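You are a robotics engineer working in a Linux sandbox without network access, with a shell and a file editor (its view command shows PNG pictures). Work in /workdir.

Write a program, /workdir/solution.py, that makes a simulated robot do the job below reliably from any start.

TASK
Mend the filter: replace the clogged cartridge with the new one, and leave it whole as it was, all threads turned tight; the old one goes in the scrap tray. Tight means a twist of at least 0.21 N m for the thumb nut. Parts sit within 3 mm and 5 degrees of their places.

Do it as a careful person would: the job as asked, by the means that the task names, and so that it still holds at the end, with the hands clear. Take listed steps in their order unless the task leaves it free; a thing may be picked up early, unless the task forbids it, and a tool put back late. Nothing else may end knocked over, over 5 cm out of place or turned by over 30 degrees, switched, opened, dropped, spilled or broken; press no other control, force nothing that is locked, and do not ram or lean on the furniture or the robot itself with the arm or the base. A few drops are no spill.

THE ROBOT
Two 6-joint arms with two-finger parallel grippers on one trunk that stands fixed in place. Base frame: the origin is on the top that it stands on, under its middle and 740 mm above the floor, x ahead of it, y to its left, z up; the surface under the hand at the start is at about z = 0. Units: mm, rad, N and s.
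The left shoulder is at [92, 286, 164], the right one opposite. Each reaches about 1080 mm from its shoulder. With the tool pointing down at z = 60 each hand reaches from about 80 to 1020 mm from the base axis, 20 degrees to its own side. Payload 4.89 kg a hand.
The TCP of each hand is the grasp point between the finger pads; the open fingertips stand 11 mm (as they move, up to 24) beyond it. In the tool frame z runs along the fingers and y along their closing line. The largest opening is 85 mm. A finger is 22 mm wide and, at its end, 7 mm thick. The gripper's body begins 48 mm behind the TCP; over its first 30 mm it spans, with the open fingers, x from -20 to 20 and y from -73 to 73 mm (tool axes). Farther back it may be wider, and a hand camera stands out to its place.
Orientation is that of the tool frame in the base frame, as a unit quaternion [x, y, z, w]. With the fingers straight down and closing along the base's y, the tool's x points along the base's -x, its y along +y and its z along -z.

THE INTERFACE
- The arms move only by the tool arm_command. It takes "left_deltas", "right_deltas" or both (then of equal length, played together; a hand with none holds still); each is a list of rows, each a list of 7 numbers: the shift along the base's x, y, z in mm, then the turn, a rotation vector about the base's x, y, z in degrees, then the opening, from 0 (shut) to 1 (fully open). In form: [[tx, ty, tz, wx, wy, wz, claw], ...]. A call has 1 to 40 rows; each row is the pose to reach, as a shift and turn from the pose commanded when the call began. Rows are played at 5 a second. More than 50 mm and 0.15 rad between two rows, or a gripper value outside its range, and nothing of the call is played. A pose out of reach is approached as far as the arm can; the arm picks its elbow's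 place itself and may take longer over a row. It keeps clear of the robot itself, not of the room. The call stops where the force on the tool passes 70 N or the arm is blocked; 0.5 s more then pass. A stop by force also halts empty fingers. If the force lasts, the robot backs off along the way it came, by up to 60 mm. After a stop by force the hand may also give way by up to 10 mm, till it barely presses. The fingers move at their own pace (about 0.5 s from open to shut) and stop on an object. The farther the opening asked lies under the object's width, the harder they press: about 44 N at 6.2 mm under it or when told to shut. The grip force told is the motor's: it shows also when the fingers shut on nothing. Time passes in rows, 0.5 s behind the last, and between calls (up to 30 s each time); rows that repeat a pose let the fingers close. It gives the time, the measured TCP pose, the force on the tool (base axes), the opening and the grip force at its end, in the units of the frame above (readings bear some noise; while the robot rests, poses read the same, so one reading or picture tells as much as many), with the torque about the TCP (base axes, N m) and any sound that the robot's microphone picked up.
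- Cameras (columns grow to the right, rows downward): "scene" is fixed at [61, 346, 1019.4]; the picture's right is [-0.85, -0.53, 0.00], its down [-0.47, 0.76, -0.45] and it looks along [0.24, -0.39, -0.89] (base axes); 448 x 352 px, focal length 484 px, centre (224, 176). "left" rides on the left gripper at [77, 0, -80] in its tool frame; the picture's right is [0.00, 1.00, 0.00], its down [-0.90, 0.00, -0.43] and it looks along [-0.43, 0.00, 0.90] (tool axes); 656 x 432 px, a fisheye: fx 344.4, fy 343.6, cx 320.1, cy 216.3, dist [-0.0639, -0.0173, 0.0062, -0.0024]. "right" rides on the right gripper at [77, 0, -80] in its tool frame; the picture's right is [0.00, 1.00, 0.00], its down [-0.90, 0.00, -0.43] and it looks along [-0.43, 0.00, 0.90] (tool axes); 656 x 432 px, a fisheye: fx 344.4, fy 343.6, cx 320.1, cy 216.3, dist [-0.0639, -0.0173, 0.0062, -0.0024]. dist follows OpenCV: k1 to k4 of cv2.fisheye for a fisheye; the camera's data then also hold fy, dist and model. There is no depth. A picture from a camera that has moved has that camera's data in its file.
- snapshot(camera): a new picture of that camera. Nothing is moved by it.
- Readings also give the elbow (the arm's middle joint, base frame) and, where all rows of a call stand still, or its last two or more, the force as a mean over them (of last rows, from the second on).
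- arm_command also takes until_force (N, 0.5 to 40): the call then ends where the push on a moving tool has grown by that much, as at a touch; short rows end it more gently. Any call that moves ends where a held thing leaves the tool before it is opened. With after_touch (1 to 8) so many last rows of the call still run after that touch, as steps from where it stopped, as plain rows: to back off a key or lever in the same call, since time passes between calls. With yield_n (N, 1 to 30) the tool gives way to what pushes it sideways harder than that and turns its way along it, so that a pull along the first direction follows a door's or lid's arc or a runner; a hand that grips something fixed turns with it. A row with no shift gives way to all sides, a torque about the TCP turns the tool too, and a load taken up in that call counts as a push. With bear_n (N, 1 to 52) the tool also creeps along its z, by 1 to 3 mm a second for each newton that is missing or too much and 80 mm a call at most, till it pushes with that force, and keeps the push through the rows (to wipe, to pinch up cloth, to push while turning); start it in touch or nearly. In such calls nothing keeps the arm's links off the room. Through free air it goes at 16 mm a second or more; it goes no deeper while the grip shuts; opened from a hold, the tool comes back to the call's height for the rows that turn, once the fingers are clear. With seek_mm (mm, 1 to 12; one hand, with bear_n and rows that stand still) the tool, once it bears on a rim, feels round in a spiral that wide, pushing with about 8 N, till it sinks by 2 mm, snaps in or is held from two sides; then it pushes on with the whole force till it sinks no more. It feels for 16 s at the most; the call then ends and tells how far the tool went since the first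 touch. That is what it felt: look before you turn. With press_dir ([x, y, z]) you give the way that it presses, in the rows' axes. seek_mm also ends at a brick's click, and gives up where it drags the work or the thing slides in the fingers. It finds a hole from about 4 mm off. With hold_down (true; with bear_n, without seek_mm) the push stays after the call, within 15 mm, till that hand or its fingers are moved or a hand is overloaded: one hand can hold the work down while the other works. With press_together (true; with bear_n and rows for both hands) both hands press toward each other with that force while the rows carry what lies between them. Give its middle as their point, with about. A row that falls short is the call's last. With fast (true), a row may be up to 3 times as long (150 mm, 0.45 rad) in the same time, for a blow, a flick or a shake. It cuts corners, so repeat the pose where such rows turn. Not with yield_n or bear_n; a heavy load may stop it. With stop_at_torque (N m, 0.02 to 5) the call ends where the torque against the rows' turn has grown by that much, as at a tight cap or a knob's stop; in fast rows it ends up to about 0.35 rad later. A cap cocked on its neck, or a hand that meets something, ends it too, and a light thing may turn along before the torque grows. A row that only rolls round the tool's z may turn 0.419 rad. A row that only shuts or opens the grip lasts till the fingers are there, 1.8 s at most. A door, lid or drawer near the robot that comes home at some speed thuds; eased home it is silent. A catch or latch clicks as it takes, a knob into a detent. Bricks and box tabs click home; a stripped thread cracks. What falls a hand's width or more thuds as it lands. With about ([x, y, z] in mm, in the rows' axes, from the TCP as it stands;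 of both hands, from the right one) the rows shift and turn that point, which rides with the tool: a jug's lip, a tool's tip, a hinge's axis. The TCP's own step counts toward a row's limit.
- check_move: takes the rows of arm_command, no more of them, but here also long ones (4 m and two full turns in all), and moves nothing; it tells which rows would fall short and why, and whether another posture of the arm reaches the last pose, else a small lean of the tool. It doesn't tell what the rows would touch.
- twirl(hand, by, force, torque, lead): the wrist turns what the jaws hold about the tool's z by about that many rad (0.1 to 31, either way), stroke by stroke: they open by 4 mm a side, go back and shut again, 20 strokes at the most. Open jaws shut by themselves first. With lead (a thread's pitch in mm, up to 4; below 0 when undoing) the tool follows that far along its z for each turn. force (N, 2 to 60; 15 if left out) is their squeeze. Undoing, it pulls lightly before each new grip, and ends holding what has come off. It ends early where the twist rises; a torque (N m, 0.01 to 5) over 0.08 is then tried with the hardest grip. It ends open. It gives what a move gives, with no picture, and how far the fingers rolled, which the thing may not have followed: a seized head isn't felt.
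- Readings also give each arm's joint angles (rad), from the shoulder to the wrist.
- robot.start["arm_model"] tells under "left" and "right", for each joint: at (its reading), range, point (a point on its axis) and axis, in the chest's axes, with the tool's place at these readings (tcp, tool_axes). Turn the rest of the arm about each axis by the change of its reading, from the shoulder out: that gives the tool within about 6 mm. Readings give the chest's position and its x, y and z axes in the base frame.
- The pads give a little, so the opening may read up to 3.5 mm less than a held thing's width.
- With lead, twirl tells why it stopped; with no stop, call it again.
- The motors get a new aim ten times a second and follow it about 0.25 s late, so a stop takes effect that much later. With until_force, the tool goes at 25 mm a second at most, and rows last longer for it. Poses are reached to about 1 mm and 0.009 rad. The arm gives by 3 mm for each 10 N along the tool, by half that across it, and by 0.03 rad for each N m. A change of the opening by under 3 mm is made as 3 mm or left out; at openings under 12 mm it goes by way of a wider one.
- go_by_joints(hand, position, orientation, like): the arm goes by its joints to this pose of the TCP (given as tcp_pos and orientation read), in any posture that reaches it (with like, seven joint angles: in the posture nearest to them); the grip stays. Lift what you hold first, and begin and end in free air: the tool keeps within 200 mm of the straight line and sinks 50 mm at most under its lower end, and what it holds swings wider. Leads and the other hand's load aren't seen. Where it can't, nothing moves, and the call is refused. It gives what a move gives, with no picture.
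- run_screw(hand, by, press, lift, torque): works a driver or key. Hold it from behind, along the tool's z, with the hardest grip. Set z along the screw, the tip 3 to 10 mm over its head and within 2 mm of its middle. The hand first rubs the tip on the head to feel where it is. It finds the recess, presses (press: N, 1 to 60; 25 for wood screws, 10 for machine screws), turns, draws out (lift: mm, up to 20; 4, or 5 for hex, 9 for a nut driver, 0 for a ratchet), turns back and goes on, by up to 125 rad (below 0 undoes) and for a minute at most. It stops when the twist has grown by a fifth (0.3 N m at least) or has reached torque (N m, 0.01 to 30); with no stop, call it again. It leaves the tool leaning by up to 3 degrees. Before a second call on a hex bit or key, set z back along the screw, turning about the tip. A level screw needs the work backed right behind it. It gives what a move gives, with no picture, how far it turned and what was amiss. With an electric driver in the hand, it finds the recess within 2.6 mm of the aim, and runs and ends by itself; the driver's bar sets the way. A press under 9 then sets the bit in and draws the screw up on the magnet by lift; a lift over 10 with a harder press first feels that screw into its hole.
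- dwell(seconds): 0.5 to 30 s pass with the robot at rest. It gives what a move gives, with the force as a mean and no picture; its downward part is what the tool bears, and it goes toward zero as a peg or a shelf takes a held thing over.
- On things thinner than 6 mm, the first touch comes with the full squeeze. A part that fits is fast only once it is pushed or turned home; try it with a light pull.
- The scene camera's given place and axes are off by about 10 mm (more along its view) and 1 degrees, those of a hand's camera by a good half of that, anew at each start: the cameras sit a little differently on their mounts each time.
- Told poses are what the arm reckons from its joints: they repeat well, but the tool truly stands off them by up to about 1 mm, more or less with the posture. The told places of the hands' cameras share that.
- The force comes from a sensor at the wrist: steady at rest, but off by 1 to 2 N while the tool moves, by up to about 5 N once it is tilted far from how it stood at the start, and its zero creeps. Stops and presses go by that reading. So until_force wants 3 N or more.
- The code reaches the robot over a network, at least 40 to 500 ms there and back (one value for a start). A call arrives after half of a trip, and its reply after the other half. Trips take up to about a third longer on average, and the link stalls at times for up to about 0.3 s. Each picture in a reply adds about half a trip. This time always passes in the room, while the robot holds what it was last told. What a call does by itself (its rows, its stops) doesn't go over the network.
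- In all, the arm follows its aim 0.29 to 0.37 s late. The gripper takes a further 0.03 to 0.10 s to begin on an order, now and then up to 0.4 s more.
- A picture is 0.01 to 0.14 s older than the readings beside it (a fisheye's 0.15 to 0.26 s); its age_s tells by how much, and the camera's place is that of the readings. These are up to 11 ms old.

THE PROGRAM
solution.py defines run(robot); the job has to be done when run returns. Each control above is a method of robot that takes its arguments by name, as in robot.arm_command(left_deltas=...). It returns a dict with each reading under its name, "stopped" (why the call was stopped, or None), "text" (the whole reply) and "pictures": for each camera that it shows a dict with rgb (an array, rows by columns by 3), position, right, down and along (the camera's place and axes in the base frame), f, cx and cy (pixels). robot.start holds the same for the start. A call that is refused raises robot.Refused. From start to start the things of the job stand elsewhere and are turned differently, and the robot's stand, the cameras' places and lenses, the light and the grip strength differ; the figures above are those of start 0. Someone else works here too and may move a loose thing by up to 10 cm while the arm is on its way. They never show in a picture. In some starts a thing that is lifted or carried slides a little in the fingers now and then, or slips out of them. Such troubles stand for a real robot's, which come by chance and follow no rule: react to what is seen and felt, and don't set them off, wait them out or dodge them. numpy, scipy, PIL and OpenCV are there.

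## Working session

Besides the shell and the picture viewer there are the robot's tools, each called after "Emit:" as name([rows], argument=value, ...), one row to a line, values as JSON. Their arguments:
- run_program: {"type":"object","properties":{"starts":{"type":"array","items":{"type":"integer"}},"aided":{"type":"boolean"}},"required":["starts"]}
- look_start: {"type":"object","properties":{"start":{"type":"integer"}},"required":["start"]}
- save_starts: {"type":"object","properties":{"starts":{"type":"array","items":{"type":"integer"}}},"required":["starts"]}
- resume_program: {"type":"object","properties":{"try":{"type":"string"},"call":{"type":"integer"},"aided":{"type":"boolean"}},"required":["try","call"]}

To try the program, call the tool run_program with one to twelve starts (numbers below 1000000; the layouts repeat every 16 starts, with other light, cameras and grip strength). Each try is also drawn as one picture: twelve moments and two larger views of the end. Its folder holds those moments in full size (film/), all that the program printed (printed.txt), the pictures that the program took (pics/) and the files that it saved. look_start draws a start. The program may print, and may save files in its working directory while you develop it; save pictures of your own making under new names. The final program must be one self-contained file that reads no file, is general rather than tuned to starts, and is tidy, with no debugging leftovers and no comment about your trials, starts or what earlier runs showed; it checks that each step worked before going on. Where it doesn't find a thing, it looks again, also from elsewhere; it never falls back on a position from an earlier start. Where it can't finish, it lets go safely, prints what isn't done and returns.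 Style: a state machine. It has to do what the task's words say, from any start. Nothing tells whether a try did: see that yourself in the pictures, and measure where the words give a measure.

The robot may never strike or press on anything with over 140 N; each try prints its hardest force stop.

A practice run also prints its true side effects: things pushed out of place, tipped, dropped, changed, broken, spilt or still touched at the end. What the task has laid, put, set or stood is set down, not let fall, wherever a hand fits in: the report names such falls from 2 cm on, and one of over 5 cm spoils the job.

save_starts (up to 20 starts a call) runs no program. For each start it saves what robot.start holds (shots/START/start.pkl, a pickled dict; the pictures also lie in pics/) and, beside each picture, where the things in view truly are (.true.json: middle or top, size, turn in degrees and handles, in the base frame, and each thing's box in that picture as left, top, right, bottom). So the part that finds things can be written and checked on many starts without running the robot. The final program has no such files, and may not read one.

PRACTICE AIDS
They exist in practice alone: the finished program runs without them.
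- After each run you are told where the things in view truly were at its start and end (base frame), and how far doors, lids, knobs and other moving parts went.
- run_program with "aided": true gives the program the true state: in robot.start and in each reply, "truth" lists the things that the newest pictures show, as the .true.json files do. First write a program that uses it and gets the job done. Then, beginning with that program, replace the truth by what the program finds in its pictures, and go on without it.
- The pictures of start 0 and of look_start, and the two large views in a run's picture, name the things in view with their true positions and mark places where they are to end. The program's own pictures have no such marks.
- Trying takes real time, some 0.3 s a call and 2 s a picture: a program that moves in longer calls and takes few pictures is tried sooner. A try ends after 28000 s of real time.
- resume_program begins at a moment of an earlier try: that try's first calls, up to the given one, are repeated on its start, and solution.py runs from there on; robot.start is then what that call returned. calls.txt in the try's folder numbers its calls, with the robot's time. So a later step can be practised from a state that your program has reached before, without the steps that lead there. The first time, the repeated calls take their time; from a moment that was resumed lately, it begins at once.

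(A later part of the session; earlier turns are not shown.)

Emit:
run_program(starts=[1,2,3,4,5,6], aided=true)

```text
start 1: the program ran to its end; ended at 107 s after 67 calls; force stops 0; side effects: none; picture: runs/012_start1/film.png
truly, at the start (base frame, mm): new cartridge middle [266.0, -130.0, 40.0], turned -146.0 degrees; blue filter bell middle [310.0, 95.0, 98.0], turned -90.0 degrees; yellow yoke middle [310.0, 95.0, 179.0], turned -90.0 degrees; thumb nut middle [310.0, 157.0, 191.0], turned -90.0 degrees; thumb nut middle [310.0, 33.0, 191.0], turned -90.0 degrees; scrap tray top [394.0, -230.0, 4.0], turned -83.0 degrees; filter leaflet middle [634.0, 76.0, 133.0], turned -89.0 degrees; scrap tray middle [394.0, -230.0, 15.0], turned -83.0 degrees; green bottle middle [335.0, -370.0, 64.0], turned -87.0 degrees
truly, at the end (base frame, mm): new cartridge middle [379.0, 330.0, 40.0], turned -145.0 degrees; blue filter bell middle [310.0, 95.0, 98.0], turned -90.0 degrees; yellow yoke middle [310.0, 95.0, 179.0], turned -90.0 degrees; thumb nut middle [310.0, 157.0, 191.0], turned -90.0 degrees; thumb nut middle [310.0, 33.0, 191.0], turned -90.0 degrees; scrap tray top [394.0, -230.0, 4.0], turned -83.0 degrees; red bottle middle [330.0, -460.0, 64.0], turned -84.0 degrees; green bottle middle [335.0, -370.0, 64.0], turned -87.0 degrees; filter leaflet middle [634.0, 76.0, 133.0], turned -89.0 degrees; blue bottle middle [235.0, -460.0, 64.0], turned -94.0 degrees; yellow bottle middle [240.0, -370.0, 64.0], turned -99.0 degrees; bottle leaflet middle [579.0, -705.0, 133.0], turned -90.0 degrees
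259.0] rel [  0.2   0.  -40.5] tilt 0 open 51.5 37.2 
   carry t 68.1 tcp [309.5  95.2 299.7] cart [310.0, 96.0, 259.0] rel [  0.5   0.8 -40.7] tilt 0 open 51.5 37.3 
   rest t 71.2 tcp [309.7  95.3 299.7] cart [310.0, 96.0, 259.0] rel [  0.3   0.7 -40.7] tilt 0 open 51.5 36.9 
   carry t 73.6 tcp [ 265.6 -130.1  299.9] cart [266.0, -130.0, 259.0] rel [  0.4   0.1 -40.9] tilt 0 open 51.5 37.3 
   lower t 75.5 tcp [ 266.5 -130.   100.1] cart [267.0, -130.0, 59.0] rel [  0.5   0.  -41.1] tilt 0 open 51.5 36.9 
   touch t 77.8 tcp [ 266.6 -130.5   81.1] cart [267.0, -130.0, 40.0] rel [  0.4   0.5 -41.1] tilt 0 open 51.5 37.3 stopped in row 8 (left hand): the force on the tool changed by as much as was asked; the commanded pose now lies on the row's line, as far along as the tool got
   left t 81.3 tcp [ 266.3 -130.1  280.4] cart [267.0, -130.0, 40.0] rel [ 7.000e-01  1.000e-01 -2.404e+02] tilt 0 open 71.0 0.0 
   over t 82.7 tcp [ 267.1 -129.5  280.1] cart [267.0, -130.0, 40.0] rel [-1.000e-01 -5.000e-01 -2.401e+02] tilt 0 open 85.0 0.1 
   hover t 84.4 tcp [ 267.4 -129.9  160.1] cart [267.0, -130.0, 40.0] rel [-4.000e-01 -1.000e-01 -1.201e+02] tilt 0 open 85.0 0.0 
   down t 86.4 tcp [ 267.3 -129.7   81.2] cart [267.0, -130.0, 40.0] rel [ -0.3  -0.3 -41.2] tilt 0 open 85.0 0.0 
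   grip t 88.3 tcp [ 267.2 -129.5   82. ] cart [267.0, -129.0, 40.0] rel [ -0.2   0.5 -42. ] tilt 0 open 51.5 36.6 
   lift t 89.7 tcp [ 267.  -129.7  120. ] cart [267.0, -129.0, 78.0] rel [  0.    0.7 -42. ] tilt 0 open 51.5 37.0 
   lift t 91.4 tcp [ 267.2 -130.2  299.9] cart [267.0, -130.0, 258.0] rel [ -0.2   0.2 -41.9] tilt 0 open 51.5 37.2 
   carry t 93.5 tcp [309.2  94.6 299.4] cart [309.0, 95.0, 258.0] rel [ -0.2   0.4 -41.4] tilt 1 open 51.5 36.6 
   rest t 96.6 tcp [310.3  94.8 300.2] cart [310.0, 95.0, 258.0] rel [ -0.3   0.2 -42.2] tilt 1 open 51.5 36.7 
   carry t 99.1 tcp [379.8 329.3 300. ] cart [379.0, 330.0, 258.0] rel [ -0.8   0.7 -42. ] tilt 1 open 51.5 36.9 
   lower t 101.0 tcp [379.6 330.  100.4] cart [379.0, 330.0, 59.0] rel [ -0.6   0.  -41.4] tilt 1 open 51.5 37.2 
   touch t 103.2 tcp [380.  330.1  82. ] cart [379.0, 330.0, 40.0] rel [ -1.   -0.1 -42. ] tilt 1 open 51.5 37.1 stopped in row 7 (left hand): the force on the tool changed by as much as was asked; the commanded pose now lies on the row's line, as far along as the tool got
   left t 106.8 tcp [380.1 330.2 279.8] cart [379.0, 330.0, 40.0] rel [-1.100e+00 -2.000e-01 -2.398e+02] tilt 0 open 71.0 0.1

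start 2: the program ran to its end; ended at 105 s after 67 calls; force stops 0; side effects: none; picture: runs/012_start2/film.png
truly, at the start (base frame, mm): new cartridge middle [169.0, -31.0, 40.0], turned 118.0 degrees; blue filter bell middle [310.0, 95.0, 98.0], turned -90.0 degrees; yellow yoke middle [310.0, 95.0, 179.0], turned -90.0 degrees; thumb nut middle [310.0, 157.0, 191.0], turned -90.0 degrees; thumb nut middle [310.0, 33.0, 191.0], turned -90.0 degrees; scrap tray top [369.0, -100.0, 4.0], turned -108.0 degrees; filter leaflet middle [562.0, 9.0, 133.0], turned -89.0 degrees; green bottle middle [335.0, -370.0, 64.0], turned -87.0 degrees; scrap tray middle [369.0, -100.0, 15.0], turned -108.0 degrees
truly, at the end (base frame, mm): new cartridge middle [380.0, 330.0, 40.0], turned 118.0 degrees; blue filter bell middle [310.0, 95.0, 98.0], turned -90.0 degrees; yellow yoke middle [310.0, 95.0, 179.0], turned -90.0 degrees; thumb nut middle [310.0, 157.0, 191.0], turned -90.0 degrees; thumb nut middle [310.0, 33.0, 191.0], turned -90.0 degrees; scrap tray top [369.0, -100.0, 4.0], turned -108.0 degrees; red bottle middle [330.0, -460.0, 64.0], turned -84.0 degrees; green bottle middle [335.0, -370.0, 64.0], turned -87.0 degrees; blue bottle middle [235.0, -460.0, 64.0], turned -94.0 degrees; filter leaflet middle [562.0, 9.0, 133.0], turned -89.0 degrees; yellow bottle middle [240.0, -370.0, 64.0], turned -99.0 degrees; bottle leaflet middle [579.0, -705.0, 133.0], turned -90.0 degrees
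 t 60.6 tcp [379.3 330.  299.4] cart [380.0, 330.0, 259.0] rel [  0.7   0.  -40.4] tilt 0 open 52.1 32.7 
   carry t 64.7 tcp [310.2  94.8 299.7] cart [310.0, 95.0, 259.0] rel [ -0.2   0.2 -40.7] tilt 0 open 52.1 33.2 
   rest t 67.6 tcp [310.2  94.9 299.7] cart [310.0, 95.0, 259.0] rel [ -0.2   0.1 -40.7] tilt 0 open 52.1 33.4 
   carry t 71.8 tcp [168.9 -30.7 299.7] cart [169.0, -31.0, 259.0] rel [  0.1  -0.3 -40.7] tilt 0 open 52.1 33.0 
   lower t 73.5 tcp [169.2 -30.7 100.2] cart [169.0, -30.0, 59.0] rel [ -0.2   0.7 -41.2] tilt 0 open 52.1 32.9 
   touch t 75.5 tcp [169.2 -31.3  80.8] cart [169.0, -31.0, 40.0] rel [ -0.2   0.3 -40.8] tilt 0 open 52.1 32.9 stopped in row 7 (left hand): the force on the tool changed by as much as was asked; the commanded pose now lies on the row's line, as far along as the tool got
   left t 78.9 tcp [168.4 -30.5 280.3] cart [169.0, -31.0, 40.0] rel [   0.6   -0.5 -240.3] tilt 0 open 69.9 0.2 
   over t 80.0 tcp [169.4 -30.9 280.3] cart [169.0, -31.0, 40.0] rel [-4.000e-01 -1.000e-01 -2.403e+02] tilt 0 open 85.1 0.1 
   hover t 81.5 tcp [168.7 -30.9 159.9] cart [169.0, -31.0, 40.0] rel [ 3.000e-01 -1.000e-01 -1.199e+02] tilt 0 open 85.1 0.1 
   down t 83.1 tcp [169.1 -31.   81.2] cart [169.0, -31.0, 40.0] rel [ -0.1   0.  -41.2] tilt 0 open 85.1 0.0 
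   grip t 84.8 tcp [168.9 -30.9  81.6] cart [169.0, -31.0, 40.0] rel [  0.1  -0.1 -41.6] tilt 0 open 52.1 33.3 
   lift t 85.8 tcp [169.1 -30.6 120.5] cart [169.0, -31.0, 79.0] rel [ -0.1  -0.4 -41.5] tilt 0 open 52.1 33.1 
   lift t 87.3 tcp [169.1 -30.9 300.3] cart [169.0, -31.0, 259.0] rel [ -0.1  -0.1 -41.3] tilt 0 open 52.1 33.3 
   carry t 91.4 tcp [310.2  94.8 299.9] cart [310.0, 95.0, 258.0] rel [ -0.2   0.2 -41.9] tilt 0 open 52.1 32.7 
   rest t 94.3 tcp [310.1  94.6 299.9] cart [310.0, 95.0, 258.0] rel [ -0.1   0.4 -41.9] tilt 0 open 52.1 33.2 
   carry t 98.5 tcp [379.4 329.6 299.9] cart [379.0, 330.0, 258.0] rel [ -0.4   0.4 -41.9] tilt 0 open 52.1 32.9 
   lower t 100.2 tcp [379.8 329.8 100.1] cart [380.0, 330.0, 58.0] rel [  0.2   0.2 -42.1] tilt 0 open 52.1 33.2 
   touch t 102.2 tcp [380.2 329.8  81.6] cart [380.0, 330.0, 40.0] rel [ -0.2   0.2 -41.6] tilt 0 open 52.1 32.5 stopped in row 7 (left hand): the force on the tool changed by as much as was asked; the commanded pose now lies on the row's line, as far along as the tool got
   left t 105.4 tcp [379.8 329.7 280.3] cart [380.0, 330.0, 40.0] rel [ 2.000e-01  3.000e-01 -2.403e+02] tilt 0 open 69.9 0.0

start 3: the program ran to its end; ended at 94 s after 67 calls; force stops 0; side effects: none; picture: runs/012_start3/film.png
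truly, at the start (base frame, mm): new cartridge middle [223.0, -113.0, 40.0], turned 161.0 degrees; blue filter bell middle [310.0, 95.0, 98.0], turned -90.0 degrees; yellow yoke middle [310.0, 95.0, 179.0], turned -90.0 degrees; thumb nut middle [310.0, 157.0, 191.0], turned -90.0 degrees; thumb nut middle [310.0, 33.0, 191.0], turned -90.0 degrees; scrap tray top [352.0, -100.0, 4.0], turned 6.0 degrees; filter leaflet middle [617.0, -12.0, 133.0], turned -85.0 degrees; scrap tray middle [352.0, -100.0, 15.0], turned 6.0 degrees
truly, at the end (base frame, mm): new cartridge middle [381.0, 330.0, 40.0], turned 164.0 degrees; blue filter bell middle [310.0, 95.0, 98.0], turned -90.0 degrees; yellow yoke middle [310.0, 95.0, 179.0], turned -90.0 degrees; thumb nut middle [310.0, 157.0, 191.0], turned -90.0 degrees; thumb nut middle [310.0, 33.0, 191.0], turned -90.0 degrees; scrap tray top [352.0, -100.0, 4.0], turned 6.0 degrees; red bottle middle [330.0, -460.0, 64.0], turned -84.0 degrees; green bottle middle [335.0, -370.0, 64.0], turned -87.0 degrees; blue bottle middle [235.0, -460.0, 64.0], turned -94.0 degrees; yellow bottle middle [240.0, -370.0, 64.0], turned -99.0 degrees; bottle leaflet middle [579.0, -705.0, 133.0], turned -90.0 degrees
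379.5 330.3 299.9] cart [381.0, 330.0, 259.0] rel [  1.5  -0.3 -40.9] tilt 0 open 50.4 40.1 
   carry t 58.9 tcp [309.5  95.1 299.6] cart [310.0, 95.0, 258.0] rel [  0.5  -0.1 -41.6] tilt 1 open 50.4 39.9 
   rest t 61.8 tcp [309.9  95.4 299.7] cart [310.0, 95.0, 259.0] rel [  0.1  -0.4 -40.7] tilt 1 open 50.4 39.9 
   carry t 64.1 tcp [ 223.1 -113.2  299.5] cart [223.0, -114.0, 258.0] rel [ -0.1  -0.8 -41.5] tilt 1 open 50.4 40.4 
   lower t 65.8 tcp [ 223.  -113.2  100.4] cart [223.0, -114.0, 59.0] rel [  0.   -0.8 -41.4] tilt 1 open 50.4 40.5 
   touch t 67.8 tcp [ 223.  -113.4   81.7] cart [223.0, -114.0, 40.0] rel [  0.   -0.6 -41.7] tilt 1 open 50.4 40.1 stopped in row 7 (left hand): the force on the tool changed by as much as was asked; the commanded pose now lies on the row's line, as far along as the tool got
   left t 71.1 tcp [ 222.6 -112.7  279.9] cart [223.0, -114.0, 40.0] rel [   0.4   -1.3 -239.9] tilt 0 open 70.4 0.0 
   over t 72.0 tcp [ 222.3 -113.8  279.7] cart [223.0, -114.0, 40.0] rel [ 7.000e-01 -2.000e-01 -2.397e+02] tilt 0 open 85.2 0.1 
   hover t 73.5 tcp [ 222.8 -114.   160. ] cart [223.0, -114.0, 40.0] rel [   0.2    0.  -120. ] tilt 0 open 85.2 0.0 
   down t 75.2 tcp [ 223.1 -114.2   80.8] cart [223.0, -114.0, 40.0] rel [ -0.1   0.2 -40.8] tilt 0 open 85.2 0.1 
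   grip t 77.2 tcp [ 223.1 -114.2   81.3] cart [223.0, -114.0, 40.0] rel [ -0.1   0.2 -41.3] tilt 0 open 50.4 39.8 
   lift t 78.2 tcp [ 222.9 -113.5  119.6] cart [223.0, -114.0, 79.0] rel [  0.1  -0.5 -40.6] tilt 0 open 50.4 39.7 
   lift t 79.8 tcp [ 222.8 -113.6  300. ] cart [223.0, -114.0, 259.0] rel [  0.2  -0.4 -41. ] tilt 0 open 50.4 39.6 
   carry t 81.7 tcp [309.5  94.7 299.6] cart [310.0, 95.0, 259.0] rel [  0.5   0.3 -40.6] tilt 0 open 50.4 40.0 
   rest t 84.6 tcp [309.6  94.6 299.7] cart [310.0, 95.0, 259.0] rel [  0.4   0.4 -40.7] tilt 0 open 50.4 40.0 
   carry t 86.8 tcp [379.6 330.2 300.3] cart [380.0, 330.0, 259.0] rel [  0.4  -0.2 -41.3] tilt 0 open 50.4 39.9 
   lower t 88.5 tcp [379.6 329.5 100.2] cart [380.0, 330.0, 59.0] rel [  0.4   0.5 -41.2] tilt 0 open 50.4 39.9 
   touch t 90.5 tcp [380.2 329.9  81.2] cart [381.0, 330.0, 40.0] rel [  0.8   0.1 -41.2] tilt 0 open 50.4 39.1 stopped in row 7 (left hand): the force on the tool changed by as much as was asked; the commanded pose now lies on the row's line, as far along as the tool got
   left t 93.8 tcp [379.5 329.4 280. ] cart [381.0, 330.0, 40.0] rel [   1.5    0.6 -240. ] tilt 0 open 70.4 0.1

start 4: the program ran to its end; ended at 112 s after 67 calls; force stops 0; side effects: none; picture: runs/012_start4/film.png
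truly, at the start (base frame, mm): new cartridge middle [240.0, -146.0, 40.0], turned 129.0 degrees; blue filter bell middle [310.0, 95.0, 98.0], turned -90.0 degrees; yellow yoke middle [310.0, 95.0, 179.0], turned -90.0 degrees; thumb nut middle [310.0, 157.0, 191.0], turned -90.0 degrees; thumb nut middle [310.0, 33.0, 191.0], turned -90.0 degrees; scrap tray top [418.0, -125.0, 4.0], turned -100.0 degrees; filter leaflet middle [594.0, 199.0, 133.0], turned -100.0 degrees; scrap tray middle [418.0, -125.0, 15.0], turned -100.0 degrees
truly, at the end (base frame, mm): new cartridge middle [379.0, 330.0, 40.0], turned 130.0 degrees; blue filter bell middle [310.0, 95.0, 98.0], turned -90.0 degrees; yellow yoke middle [310.0, 95.0, 179.0], turned -90.0 degrees; thumb nut middle [310.0, 157.0, 191.0], turned -90.0 degrees; thumb nut middle [310.0, 33.0, 191.0], turned -90.0 degrees; scrap tray top [418.0, -125.0, 4.0], turned -100.0 degrees; filter leaflet middle [594.0, 199.0, 133.0], turned -100.0 degrees; red bottle middle [330.0, -460.0, 64.0], turned -84.0 degrees; green bottle middle [335.0, -370.0, 64.0], turned -87.0 degrees; blue bottle middle [235.0, -460.0, 64.0], turned -94.0 degrees; yellow bottle middle [240.0, -370.0, 64.0], turned -99.0 degrees; bottle leaflet middle [579.0, -705.0, 133.0], turned -90.0 degrees
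 [380.0, 329.0, 258.0] rel [  0.3  -0.3 -41.7] tilt 0 open 51.1 36.7 
   carry t 70.9 tcp [310.1  94.5 300.2] cart [310.0, 95.0, 258.0] rel [ -0.1   0.5 -42.2] tilt 0 open 51.1 36.9 
   rest t 74.1 tcp [310.3  94.7 300.3] cart [310.0, 95.0, 258.0] rel [ -0.3   0.3 -42.3] tilt 0 open 51.1 36.3 
   carry t 77.0 tcp [ 239.6 -146.   299.7] cart [240.0, -146.0, 258.0] rel [  0.4   0.  -41.7] tilt 0 open 51.1 36.9 
   lower t 79.0 tcp [ 240.2 -146.1   99.9] cart [240.0, -146.0, 58.0] rel [ -0.2   0.1 -41.9] tilt 0 open 51.1 36.3 
   touch t 81.2 tcp [ 240.3 -146.    81.8] cart [241.0, -146.0, 40.0] rel [  0.7   0.  -41.8] tilt 0 open 51.1 36.2 stopped in row 7 (left hand): the force on the tool changed by as much as was asked; the commanded pose now lies on the row's line, as far along as the tool got
   left t 84.9 tcp [ 240.3 -145.9  280.3] cart [241.0, -146.0, 40.0] rel [ 7.000e-01 -1.000e-01 -2.403e+02] tilt 0 open 69.9 0.0 
   over t 86.2 tcp [ 241.4 -146.1  280. ] cart [241.0, -146.0, 40.0] rel [-4.0e-01  1.0e-01 -2.4e+02] tilt 0 open 85.1 0.0 
   hover t 88.0 tcp [ 241.3 -146.2  160.3] cart [241.0, -146.0, 40.0] rel [  -0.3    0.2 -120.3] tilt 0 open 85.1 0.1 
   down t 90.2 tcp [ 241.5 -146.2   81.1] cart [241.0, -146.0, 40.0] rel [ -0.5   0.2 -41.1] tilt 0 open 85.1 0.0 
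   grip t 92.4 tcp [ 241.5 -146.2   81.3] cart [241.0, -146.0, 40.0] rel [ -0.5   0.2 -41.3] tilt 0 open 51.1 37.2 
   lift t 94.1 tcp [ 241.4 -146.4  120.2] cart [241.0, -146.0, 79.0] rel [ -0.4   0.4 -41.2] tilt 0 open 51.1 35.8 
   lift t 95.9 tcp [ 241.2 -145.8  300.4] cart [240.0, -146.0, 259.0] rel [ -1.2  -0.2 -41.4] tilt 0 open 51.1 36.4 
   carry t 98.0 tcp [309.7  94.6 300. ] cart [309.0, 94.0, 259.0] rel [ -0.7  -0.6 -41. ] tilt 0 open 51.1 37.2 
   rest t 101.3 tcp [309.9  94.2 300.2] cart [309.0, 93.0, 259.0] rel [ -0.9  -1.2 -41.2] tilt 0 open 51.1 36.4 
   carry t 104.0 tcp [380.1 330.4 299.6] cart [379.0, 330.0, 259.0] rel [ -1.1  -0.4 -40.6] tilt 0 open 51.1 37.3 
   lower t 106.0 tcp [380.  330.  100.6] cart [379.0, 330.0, 59.0] rel [ -1.    0.  -41.6] tilt 0 open 51.1 36.9 
   touch t 108.3 tcp [380.6 329.9  81.2] cart [379.0, 330.0, 40.0] rel [ -1.6   0.1 -41.2] tilt 0 open 51.1 36.5 stopped in row 7 (left hand): the force on the tool changed by as much as was asked; the commanded pose now lies on the row's line, as far along as the tool got
   left t 112.0 tcp [380.4 329.9 279.9] cart [379.0, 330.0, 40.0] rel [-1.400e+00  1.000e-01 -2.399e+02] tilt 0 open 69.9 0.1

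start 5: the program ran to its end; ended at 96 s after 67 calls; force stops 0; side effects: none; picture: runs/012_start5/film.png
truly, at the start (base frame, mm): new cartridge middle [187.0, 52.0, 40.0], turned -84.0 degrees; blue filter bell middle [310.0, 95.0, 98.0], turned -90.0 degrees; yellow yoke middle [310.0, 95.0, 179.0], turned -90.0 degrees; thumb nut middle [310.0, 157.0, 191.0], turned -90.0 degrees; thumb nut middle [310.0, 33.0, 191.0], turned -90.0 degrees; scrap tray top [286.0, -71.0, 4.0], turned -95.0 degrees; filter leaflet middle [538.0, 202.0, 133.0], turned -104.0 degrees
truly, at the end (base frame, mm): new cartridge middle [380.0, 330.0, 40.0], turned -81.0 degrees; blue filter bell middle [310.0, 95.0, 98.0], turned -90.0 degrees; yellow yoke middle [310.0, 95.0, 179.0], turned -90.0 degrees; thumb nut middle [310.0, 157.0, 191.0], turned -90.0 degrees; thumb nut middle [310.0, 33.0, 191.0], turned -90.0 degrees; scrap tray top [286.0, -71.0, 4.0], turned -95.0 degrees; filter leaflet middle [538.0, 202.0, 133.0], turned -104.0 degrees; red bottle middle [330.0, -460.0, 64.0], turned -84.0 degrees; green bottle middle [335.0, -370.0, 64.0], turned -87.0 degrees; blue bottle middle [235.0, -460.0, 64.0], turned -94.0 degrees; yellow bottle middle [240.0, -370.0, 64.0], turned -99.0 degrees; bottle leaflet middle [579.0, -705.0, 133.0], turned -90.0 degrees
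-41.9] tilt 1 open 51.6 29.1 
   lift t 57.9 tcp [380.  329.9 299.9] cart [379.0, 330.0, 258.0] rel [ -1.    0.1 -41.9] tilt 1 open 51.6 28.5 
   carry t 59.8 tcp [309.9  94.9 299.9] cart [310.0, 94.0, 258.0] rel [  0.1  -0.9 -41.9] tilt 0 open 51.6 28.7 
   rest t 62.8 tcp [309.9  95.1 299.8] cart [310.0, 94.0, 258.0] rel [  0.1  -1.1 -41.8] tilt 0 open 51.6 28.5 
   carry t 65.0 tcp [186.6  52.1 299.6] cart [186.0, 52.0, 258.0] rel [ -0.6  -0.1 -41.6] tilt 1 open 51.6 28.4 
   lower t 66.7 tcp [187.2  52.3 100. ] cart [187.0, 52.0, 58.0] rel [ -0.2  -0.3 -42. ] tilt 1 open 51.6 28.4 
   touch t 68.8 tcp [187.5  51.8  81.6] cart [187.0, 51.0, 40.0] rel [ -0.5  -0.8 -41.6] tilt 0 open 51.6 28.7 stopped in row 7 (left hand): the force on the tool changed by as much as was asked; the commanded pose now lies on the row's line, as far along as the tool got
   left t 72.2 tcp [187.   52.  280.2] cart [187.0, 51.0, 40.0] rel [   0.    -1.  -240.2] tilt 0 open 70.4 0.1 
   over t 73.9 tcp [187.2  51.2 280. ] cart [187.0, 51.0, 40.0] rel [-2.0e-01 -2.0e-01 -2.4e+02] tilt 0 open 85.2 0.1 
   hover t 75.4 tcp [186.6  51.2 160.5] cart [187.0, 51.0, 40.0] rel [   0.4   -0.2 -120.5] tilt 0 open 85.2 0.0 
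   down t 77.2 tcp [187.1  50.9  81.2] cart [187.0, 51.0, 40.0] rel [ -0.1   0.1 -41.2] tilt 0 open 85.2 0.0 
   grip t 79.0 tcp [187.   51.   81.3] cart [187.0, 51.0, 40.0] rel [  0.    0.  -41.3] tilt 0 open 51.2 28.6 
   lift t 80.1 tcp [186.9  51.  120.3] cart [186.0, 51.0, 79.0] rel [ -0.9   0.  -41.3] tilt 0 open 51.2 28.1 
   lift t 81.7 tcp [186.9  50.9 300. ] cart [186.0, 51.0, 259.0] rel [ -0.9   0.1 -41. ] tilt 0 open 51.2 28.9 
   carry t 83.7 tcp [310.2  95.  300.3] cart [310.0, 94.0, 259.0] rel [ -0.2  -1.  -41.3] tilt 0 open 51.2 28.7 
   rest t 86.6 tcp [310.1  94.9 300. ] cart [310.0, 94.0, 259.0] rel [ -0.1  -0.9 -41. ] tilt 0 open 51.2 29.0 
   carry t 88.8 tcp [379.9 329.8 300. ] cart [379.0, 330.0, 259.0] rel [ -0.9   0.2 -41. ] tilt 0 open 51.2 28.8 
   lower t 90.5 tcp [379.6 329.7 100.2] cart [379.0, 330.0, 59.0] rel [ -0.6   0.3 -41.2] tilt 0 open 51.2 28.7 
   touch t 92.6 tcp [380.1 330.   81.2] cart [380.0, 330.0, 40.0] rel [ -0.1   0.  -41.2] tilt 0 open 51.2 28.9 stopped in row 7 (left hand): the force on the tool changed by as much as was asked; the commanded pose now lies on the row's line, as far along as the tool got
   left t 96.0 tcp [379.8 329.9 280. ] cart [380.0, 330.0, 40.0] rel [ 2.0e-01  1.0e-01 -2.4e+02] tilt 0 open 70.4 0.1

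start 6: the program ran to its end; ended at 110 s after 67 calls; force stops 0; side effects: none; picture: runs/012_start6/film.png
truly, at the start (base frame, mm): new cartridge middle [426.0, -29.0, 40.0], turned -171.0 degrees; blue filter bell middle [310.0, 95.0, 98.0], turned -90.0 degrees; yellow yoke middle [310.0, 95.0, 179.0], turned -90.0 degrees; thumb nut middle [310.0, 157.0, 191.0], turned -90.0 degrees; thumb nut middle [310.0, 33.0, 191.0], turned -90.0 degrees; scrap tray top [343.0, -162.0, 4.0], turned -54.0 degrees; filter leaflet middle [606.0, 172.0, 133.0], turned -93.0 degrees; scrap tray middle [343.0, -162.0, 15.0], turned -54.0 degrees
truly, at the end (base frame, mm): new cartridge middle [380.0, 330.0, 40.0], turned -170.0 degrees; blue filter bell middle [310.0, 95.0, 98.0], turned -90.0 degrees; yellow yoke middle [310.0, 95.0, 179.0], turned -90.0 degrees; thumb nut middle [310.0, 157.0, 191.0], turned -90.0 degrees; thumb nut middle [310.0, 33.0, 191.0], turned -90.0 degrees; scrap tray top [343.0, -162.0, 4.0], turned -54.0 degrees; filter leaflet middle [606.0, 172.0, 133.0], turned -93.0 degrees; red bottle middle [330.0, -460.0, 64.0], turned -84.0 degrees; green bottle middle [335.0, -370.0, 64.0], turned -87.0 degrees; blue bottle middle [235.0, -460.0, 64.0], turned -94.0 degrees; yellow bottle middle [240.0, -370.0, 64.0], turned -99.0 degrees; bottle leaflet middle [579.0, -705.0, 133.0], turned -90.0 degrees
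 lift t 67.2 tcp [379.9 330.  299.8] cart [380.0, 330.0, 259.0] rel [  0.1   0.  -40.8] tilt 0 open 51.1 22.1 
   carry t 69.3 tcp [309.7  94.7 300.1] cart [310.0, 95.0, 259.0] rel [  0.3   0.3 -41.1] tilt 0 open 51.1 22.1 
   rest t 72.5 tcp [309.7  94.7 300. ] cart [310.0, 95.0, 259.0] rel [  0.3   0.3 -41. ] tilt 0 open 51.1 21.6 
   carry t 75.0 tcp [425.6 -29.3 300.1] cart [426.0, -29.0, 259.0] rel [  0.4   0.3 -41.1] tilt 1 open 51.1 21.4 
   lower t 77.0 tcp [425.6 -29.1 100. ] cart [426.0, -29.0, 59.0] rel [  0.4   0.1 -41. ] tilt 0 open 51.1 22.1 
   touch t 79.2 tcp [426.1 -29.2  81.1] cart [426.0, -29.0, 40.0] rel [ -0.1   0.2 -41.1] tilt 0 open 51.1 21.7 stopped in row 7 (left hand): the force on the tool changed by as much as was asked; the commanded pose now lies on the row's line, as far along as the tool got
   left t 83.3 tcp [425.7 -29.  279.7] cart [426.0, -29.0, 40.0] rel [   0.3    0.  -239.7] tilt 0 open 70.3 0.1 
   over t 84.7 tcp [425.7 -29.1 279.7] cart [426.0, -29.0, 40.0] rel [ 3.000e-01  1.000e-01 -2.397e+02] tilt 0 open 85.1 0.1 
   hover t 86.5 tcp [425.9 -29.2 159.7] cart [426.0, -29.0, 40.0] rel [ 1.000e-01  2.000e-01 -1.197e+02] tilt 0 open 85.1 0.1 
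   down t 88.6 tcp [425.5 -28.8  81.5] cart [426.0, -29.0, 40.0] rel [  0.5  -0.2 -41.5] tilt 0 open 85.1 0.1 
   grip t 90.7 tcp [425.5 -28.7  81.7] cart [426.0, -29.0, 40.0] rel [  0.5  -0.3 -41.7] tilt 0 open 51.1 21.8 
   lift t 92.3 tcp [425.7 -28.9 120.1] cart [426.0, -29.0, 78.0] rel [  0.3  -0.1 -42.1] tilt 0 open 51.1 22.0 
   lift t 94.1 tcp [425.8 -28.8 299.9] cart [426.0, -29.0, 258.0] rel [  0.2  -0.2 -41.9] tilt 0 open 51.1 22.3 
   carry t 96.2 tcp [309.9  95.  300.1] cart [310.0, 95.0, 258.0] rel [  0.1   0.  -42.1] tilt 0 open 51.1 21.7 
   rest t 99.4 tcp [309.8  94.8 299.8] cart [310.0, 95.0, 258.0] rel [  0.2   0.2 -41.8] tilt 0 open 51.1 21.8 
   carry t 102.1 tcp [379.4 329.8 300.2] cart [379.0, 330.0, 259.0] rel [ -0.4   0.2 -41.2] tilt 0 open 51.1 21.9 
   lower t 104.0 tcp [379.5 329.9 100.7] cart [380.0, 330.0, 59.0] rel [  0.5   0.1 -41.7] tilt 0 open 51.1 21.9 
   touch t 106.2 tcp [380.  329.8  81.6] cart [380.0, 330.0, 40.0] rel [  0.    0.2 -41.6] tilt 0 open 51.1 22.2 stopped in row 7 (left hand): the force on the tool changed by as much as was asked; the commanded pose now lies on the row's line, as far along as the tool got
   left t 110.0 tcp [380.1 329.6 280. ] cart [380.0, 330.0, 40.0] rel [-1.0e-01  4.0e-01 -2.4e+02] tilt 0 open 70.3 0.1
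```

```bash
cd /workdir; ls runs; for D in $(ls -d runs/* | tail -6); do echo $D; cat $D/printed.txt | sed 's/stopped in row [0-9]* (left hand): the force on the tool changed.*/TOUCH/' | grep -E "grip|rest|lower|hover|lost|REACH|stop|sound|heard" | cut -c1-220; done
```

```text
002_start1
003_start0
004_start0
005_start0
006_start0
007_start0
008_start0
009_start0
010_start0
011_start11
012_start1
012_start2
012_start3
012_start4
012_start5
012_start6
runs/012_start1
   hover t 30.9 tcp [ 266.1 -130.   159.9] cart [266.0, -130.0, 40.0] rel [-1.000e-01  0.000e+00 -1.199e+02] tilt 0 open 85.0 0.0 
   grip t 34.9 tcp [ 266. -130.   81.] cart [266.0, -130.0, 40.0] rel [  0.   0. -41.] tilt 0 open 51.5 37.0 
   rest t 45.2 tcp [310.   95.2 300.4] cart [310.0, 96.0, 260.0] rel [  0.    0.8 -40.4] tilt 0 open 51.5 37.1 
   lower t 49.6 tcp [379.7 329.8 100.4] cart [380.0, 330.0, 60.0] rel [  0.3   0.2 -40.4] tilt 0 open 51.5 36.8 
   hover t 58.4 tcp [380. 330. 160.] cart [380.0, 330.0, 40.0] rel [   0.    0. -120.] tilt 0 open 85.0 0.2 
   grip t 62.7 tcp [379.7 329.9  81.1] cart [380.0, 330.0, 40.0] rel [  0.3   0.1 -41.1] tilt 0 open 51.5 36.7 
   rest t 71.2 tcp [309.7  95.3 299.7] cart [310.0, 96.0, 259.0] rel [  0.3   0.7 -40.7] tilt 0 open 51.5 36.9 
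   lower t 75.5 tcp [ 266.5 -130.   100.1] cart [267.0, -130.0, 59.0] rel [  0.5   0.  -41.1] tilt 0 open 51.5 36.9 
   hover t 84.4 tcp [ 267.4 -129.9  160.1] cart [267.0, -130.0, 40.0] rel [-4.000e-01 -1.000e-01 -1.201e+02] tilt 0 open 85.0 0.0 
   grip t 88.3 tcp [ 267.2 -129.5   82. ] cart [267.0, -129.0, 40.0] rel [ -0.2   0.5 -42. ] tilt 0 open 51.5 36.6 
   rest t 96.6 tcp [310.3  94.8 300.2] cart [310.0, 95.0, 258.0] rel [ -0.3   0.2 -42.2] tilt 1 open 51.5 36.7 
   lower t 101.0 tcp [379.6 330.  100.4] cart [379.0, 330.0, 59.0] rel [ -0.6   0.  -41.4] tilt 1 open 51.5 37.2 
runs/012_start2
   hover t 27.9 tcp [169.1 -30.3 159.7] cart [169.0, -31.0, 40.0] rel [-1.000e-01 -7.000e-01 -1.197e+02] tilt 0 open 85.1 0.1 
   grip t 31.5 tcp [169.  -31.2  81.4] cart [169.0, -31.0, 40.0] rel [  0.    0.2 -41.4] tilt 0 open 52.1 33.3 
   rest t 41.1 tcp [309.7  95.  300.4] cart [310.0, 95.0, 259.0] rel [  0.3   0.  -41.4] tilt 0 open 52.1 33.2 
   lower t 47.0 tcp [379.8 330.2 100.1] cart [380.0, 330.0, 59.0] rel [  0.2  -0.2 -41.1] tilt 0 open 52.1 32.7 
   hover t 54.8 tcp [379.6 330.  160.2] cart [380.0, 330.0, 40.0] rel [   0.4    0.  -120.2] tilt 0 open 84.7 0.0 
   grip t 58.1 tcp [380.  329.9  81. ] cart [380.0, 330.0, 40.0] rel [  0.    0.1 -41. ] tilt 0 open 52.1 33.3 
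   rest t 67.6 tcp [310.2  94.9 299.7] cart [310.0, 95.0, 259.0] rel [ -0.2   0.1 -40.7] tilt 0 open 52.1 33.4 
   lower t 73.5 tcp [169.2 -30.7 100.2] cart [169.0, -30.0, 59.0] rel [ -0.2   0.7 -41.2] tilt 0 open 52.1 32.9 
   hover t 81.5 tcp [168.7 -30.9 159.9] cart [169.0, -31.0, 40.0] rel [ 3.000e-01 -1.000e-01 -1.199e+02] tilt 0 open 85.1 0.1 
   grip t 84.8 tcp [168.9 -30.9  81.6] cart [169.0, -31.0, 40.0] rel [  0.1  -0.1 -41.6] tilt 0 open 52.1 33.3 
   rest t 94.3 tcp [310.1  94.6 299.9] cart [310.0, 95.0, 258.0] rel [ -0.1   0.4 -41.9] tilt 0 open 52.1 33.2 
   lower t 100.2 tcp [379.8 329.8 100.1] cart [380.0, 330.0, 58.0] rel [  0.2   0.2 -42.1] tilt 0 open 52.1 33.2 
runs/012_start3
   hover t 27.9 tcp [ 223.4 -112.7  160. ] cart [223.0, -113.0, 40.0] rel [  -0.4   -0.3 -120. ] tilt 0 open 85.2 0.1 
   grip t 31.3 tcp [ 223.2 -112.8   81. ] cart [223.0, -113.0, 40.0] rel [ -0.2  -0.2 -41. ] tilt 0 open 50.8 44.7 
   rest t 38.8 tcp [310.2  95.2 300.3] cart [310.0, 95.0, 259.0] rel [ -0.2  -0.2 -41.3] tilt 0 open 50.8 44.8 
   lower t 42.8 tcp [379.7 330.1 100.1] cart [380.0, 330.0, 59.0] rel [  0.3  -0.1 -41.1] tilt 0 open 50.8 44.9 
   hover t 50.7 tcp [379.6 330.3 159.8] cart [380.0, 331.0, 40.0] rel [   0.4    0.7 -119.8] tilt 0 open 85.2 0.0 
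   grip t 54.3 tcp [379.4 330.5  81.4] cart [380.0, 330.0, 40.0] rel [  0.6  -0.5 -41.4] tilt 0 open 50.4 40.3 
   rest t 61.8 tcp [309.9  95.4 299.7] cart [310.0, 95.0, 259.0] rel [  0.1  -0.4 -40.7] tilt 1 open 50.4 39.9 
   lower t 65.8 tcp [ 223.  -113.2  100.4] cart [223.0, -114.0, 59.0] rel [  0.   -0.8 -41.4] tilt 1 open 50.4 40.5 
   hover t 73.5 tcp [ 222.8 -114.   160. ] cart [223.0, -114.0, 40.0] rel [   0.2    0.  -120. ] tilt 0 open 85.2 0.0 
   grip t 77.2 tcp [ 223.1 -114.2   81.3] cart [223.0, -114.0, 40.0] rel [ -0.1   0.2 -41.3] tilt 0 open 50.4 39.8 
   rest t 84.6 tcp [309.6  94.6 299.7] cart [310.0, 95.0, 259.0] rel [  0.4   0.4 -40.7] tilt 0 open 50.4 40.0 
   lower t 88.5 tcp [379.6 329.5 100.2] cart [380.0, 330.0, 59.0] rel [  0.4   0.5 -41.2] tilt 0 open 50.4 39.9 
runs/012_start4
   hover t 33.7 tcp [ 240.2 -146.5  159.7] cart [240.0, -146.0, 40.0] rel [  -0.2    0.5 -119.7] tilt 0 open 85.1 0.1 
   grip t 38.1 tcp [ 240.4 -146.1   80.9] cart [240.0, -146.0, 40.0] rel [ -0.4   0.1 -40.9] tilt 0 open 51.1 37.0 
   rest t 46.9 tcp [309.6  94.9 300. ] cart [309.0, 94.0, 259.0] rel [ -0.6  -0.9 -41. ] tilt 0 open 51.1 37.1 
   lower t 51.6 tcp [380.  329.7  99.8] cart [379.0, 330.0, 59.0] rel [ -1.    0.3 -40.8] tilt 0 open 51.1 36.8 
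   hover t 60.7 tcp [380.  329.5 160. ] cart [380.0, 330.0, 40.0] rel [   0.     0.5 -120. ] tilt 0 open 85.1 0.1 
   grip t 65.1 tcp [379.7 329.5  81.9] cart [380.0, 330.0, 40.0] rel [  0.3   0.5 -41.9] tilt 0 open 51.1 36.7 
   rest t 74.1 tcp [310.3  94.7 300.3] cart [310.0, 95.0, 258.0] rel [ -0.3   0.3 -42.3] tilt 0 open 51.1 36.3 
   lower t 79.0 tcp [ 240.2 -146.1   99.9] cart [240.0, -146.0, 58.0] rel [ -0.2   0.1 -41.9] tilt 0 open 51.1 36.3 
   hover t 88.0 tcp [ 241.3 -146.2  160.3] cart [241.0, -146.0, 40.0] rel [  -0.3    0.2 -120.3] tilt 0 open 85.1 0.1 
   grip t 92.4 tcp [ 241.5 -146.2   81.3] cart [241.0, -146.0, 40.0] rel [ -0.5   0.2 -41.3] tilt 0 open 51.1 37.2 
   rest t 101.3 tcp [309.9  94.2 300.2] cart [309.0, 93.0, 259.0] rel [ -0.9  -1.2 -41.2] tilt 0 open 51.1 36.4 
   lower t 106.0 tcp [380.  330.  100.6] cart [379.0, 330.0, 59.0] rel [ -1.    0.  -41.6] tilt 0 open 51.1 36.9 
runs/012_start5
   hover t 28.2 tcp [186.7  52.3 160.4] cart [187.0, 52.0, 40.0] rel [   0.3   -0.3 -120.4] tilt 0 open 85.2 0.1 
   grip t 31.9 tcp [187.2  51.7  81.3] cart [187.0, 51.0, 40.0] rel [ -0.2  -0.7 -41.3] tilt 0 open 51.6 28.7 
   rest t 39.6 tcp [310.4  94.9 299.8] cart [310.0, 94.0, 259.0] rel [ -0.4  -0.9 -40.8] tilt 0 open 51.6 28.7 
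   lower t 43.5 tcp [380.1 329.9  99.8] cart [380.0, 330.0, 59.0] rel [ -0.1   0.1 -40.8] tilt 0 open 51.6 28.2 
   hover t 51.6 tcp [380.2 329.9 160. ] cart [380.0, 330.0, 40.0] rel [-2.0e-01  1.0e-01 -1.2e+02] tilt 0 open 85.2 0.2 
   grip t 55.1 tcp [380.4 329.6  81.8] cart [380.0, 330.0, 40.0] rel [ -0.4   0.4 -41.8] tilt 0 open 51.6 28.8 
   rest t 62.8 tcp [309.9  95.1 299.8] cart [310.0, 94.0, 258.0] rel [  0.1  -1.1 -41.8] tilt 0 open 51.6 28.5 
   lower t 66.7 tcp [187.2  52.3 100. ] cart [187.0, 52.0, 58.0] rel [ -0.2  -0.3 -42. ] tilt 1 open 51.6 28.4 
   hover t 75.4 tcp [186.6  51.2 160.5] cart [187.0, 51.0, 40.0] rel [   0.4   -0.2 -120.5] tilt 0 open 85.2 0.0 
   grip t 79.0 tcp [187.   51.   81.3] cart [187.0, 51.0, 40.0] rel [  0.    0.  -41.3] tilt 0 open 51.2 28.6 
   rest t 86.6 tcp [310.1  94.9 300. ] cart [310.0, 94.0, 259.0] rel [ -0.1  -0.9 -41. ] tilt 0 open 51.2 29.0 
   lower t 90.5 tcp [379.6 329.7 100.2] cart [379.0, 330.0, 59.0] rel [ -0.6   0.3 -41.2] tilt 0 open 51.2 28.7 
runs/012_start6
   hover t 32.8 tcp [425.6 -29.4 160. ] cart [426.0, -29.0, 40.0] rel [   0.4    0.4 -120. ] tilt 0 open 85.1 0.0 
   grip t 37.1 tcp [425.7 -29.   81.9] cart [426.0, -29.0, 40.0] rel [  0.3   0.  -41.9] tilt 0 open 51.1 22.1 
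   rest t 45.9 tcp [310.1  94.7 299.6] cart [310.0, 95.0, 258.0] rel [ -0.1   0.3 -41.6] tilt 0 open 51.1 21.9 
   lower t 50.4 tcp [378.8 329.8  99.9] cart [379.0, 330.0, 58.0] rel [  0.2   0.2 -41.9] tilt 0 open 51.1 22.0 
   hover t 59.4 tcp [379.8 329.5 160.1] cart [380.0, 330.0, 40.0] rel [   0.2    0.5 -120.1] tilt 0 open 85.1 0.2 
   grip t 63.8 tcp [379.6 330.2  81.1] cart [380.0, 330.0, 40.0] rel [  0.4  -0.2 -41.1] tilt 0 open 51.1 21.9 
   rest t 72.5 tcp [309.7  94.7 300. ] cart [310.0, 95.0, 259.0] rel [  0.3   0.3 -41. ] tilt 0 open 51.1 21.6 
   lower t 77.0 tcp [425.6 -29.1 100. ] cart [426.0, -29.0, 59.0] rel [  0.4   0.1 -41. ] tilt 0 open 51.1 22.1 
   hover t 86.5 tcp [425.9 -29.2 159.7] cart [426.0, -29.0, 40.0] rel [ 1.000e-01  2.000e-01 -1.197e+02] tilt 0 open 85.1 0.1 
   grip t 90.7 tcp [425.5 -28.7  81.7] cart [426.0, -29.0, 40.0] rel [  0.5  -0.3 -41.7] tilt 0 open 51.1 21.8 
   rest t 99.4 tcp [309.8  94.8 299.8] cart [310.0, 95.0, 258.0] rel [  0.2   0.2 -41.8] tilt 0 open 51.1 21.8 
   lower t 104.0 tcp [379.5 329.9 100.7] cart [380.0, 330.0, 59.0] rel [  0.5   0.1 -41.7] tilt 0 open 51.1 21.9 
```

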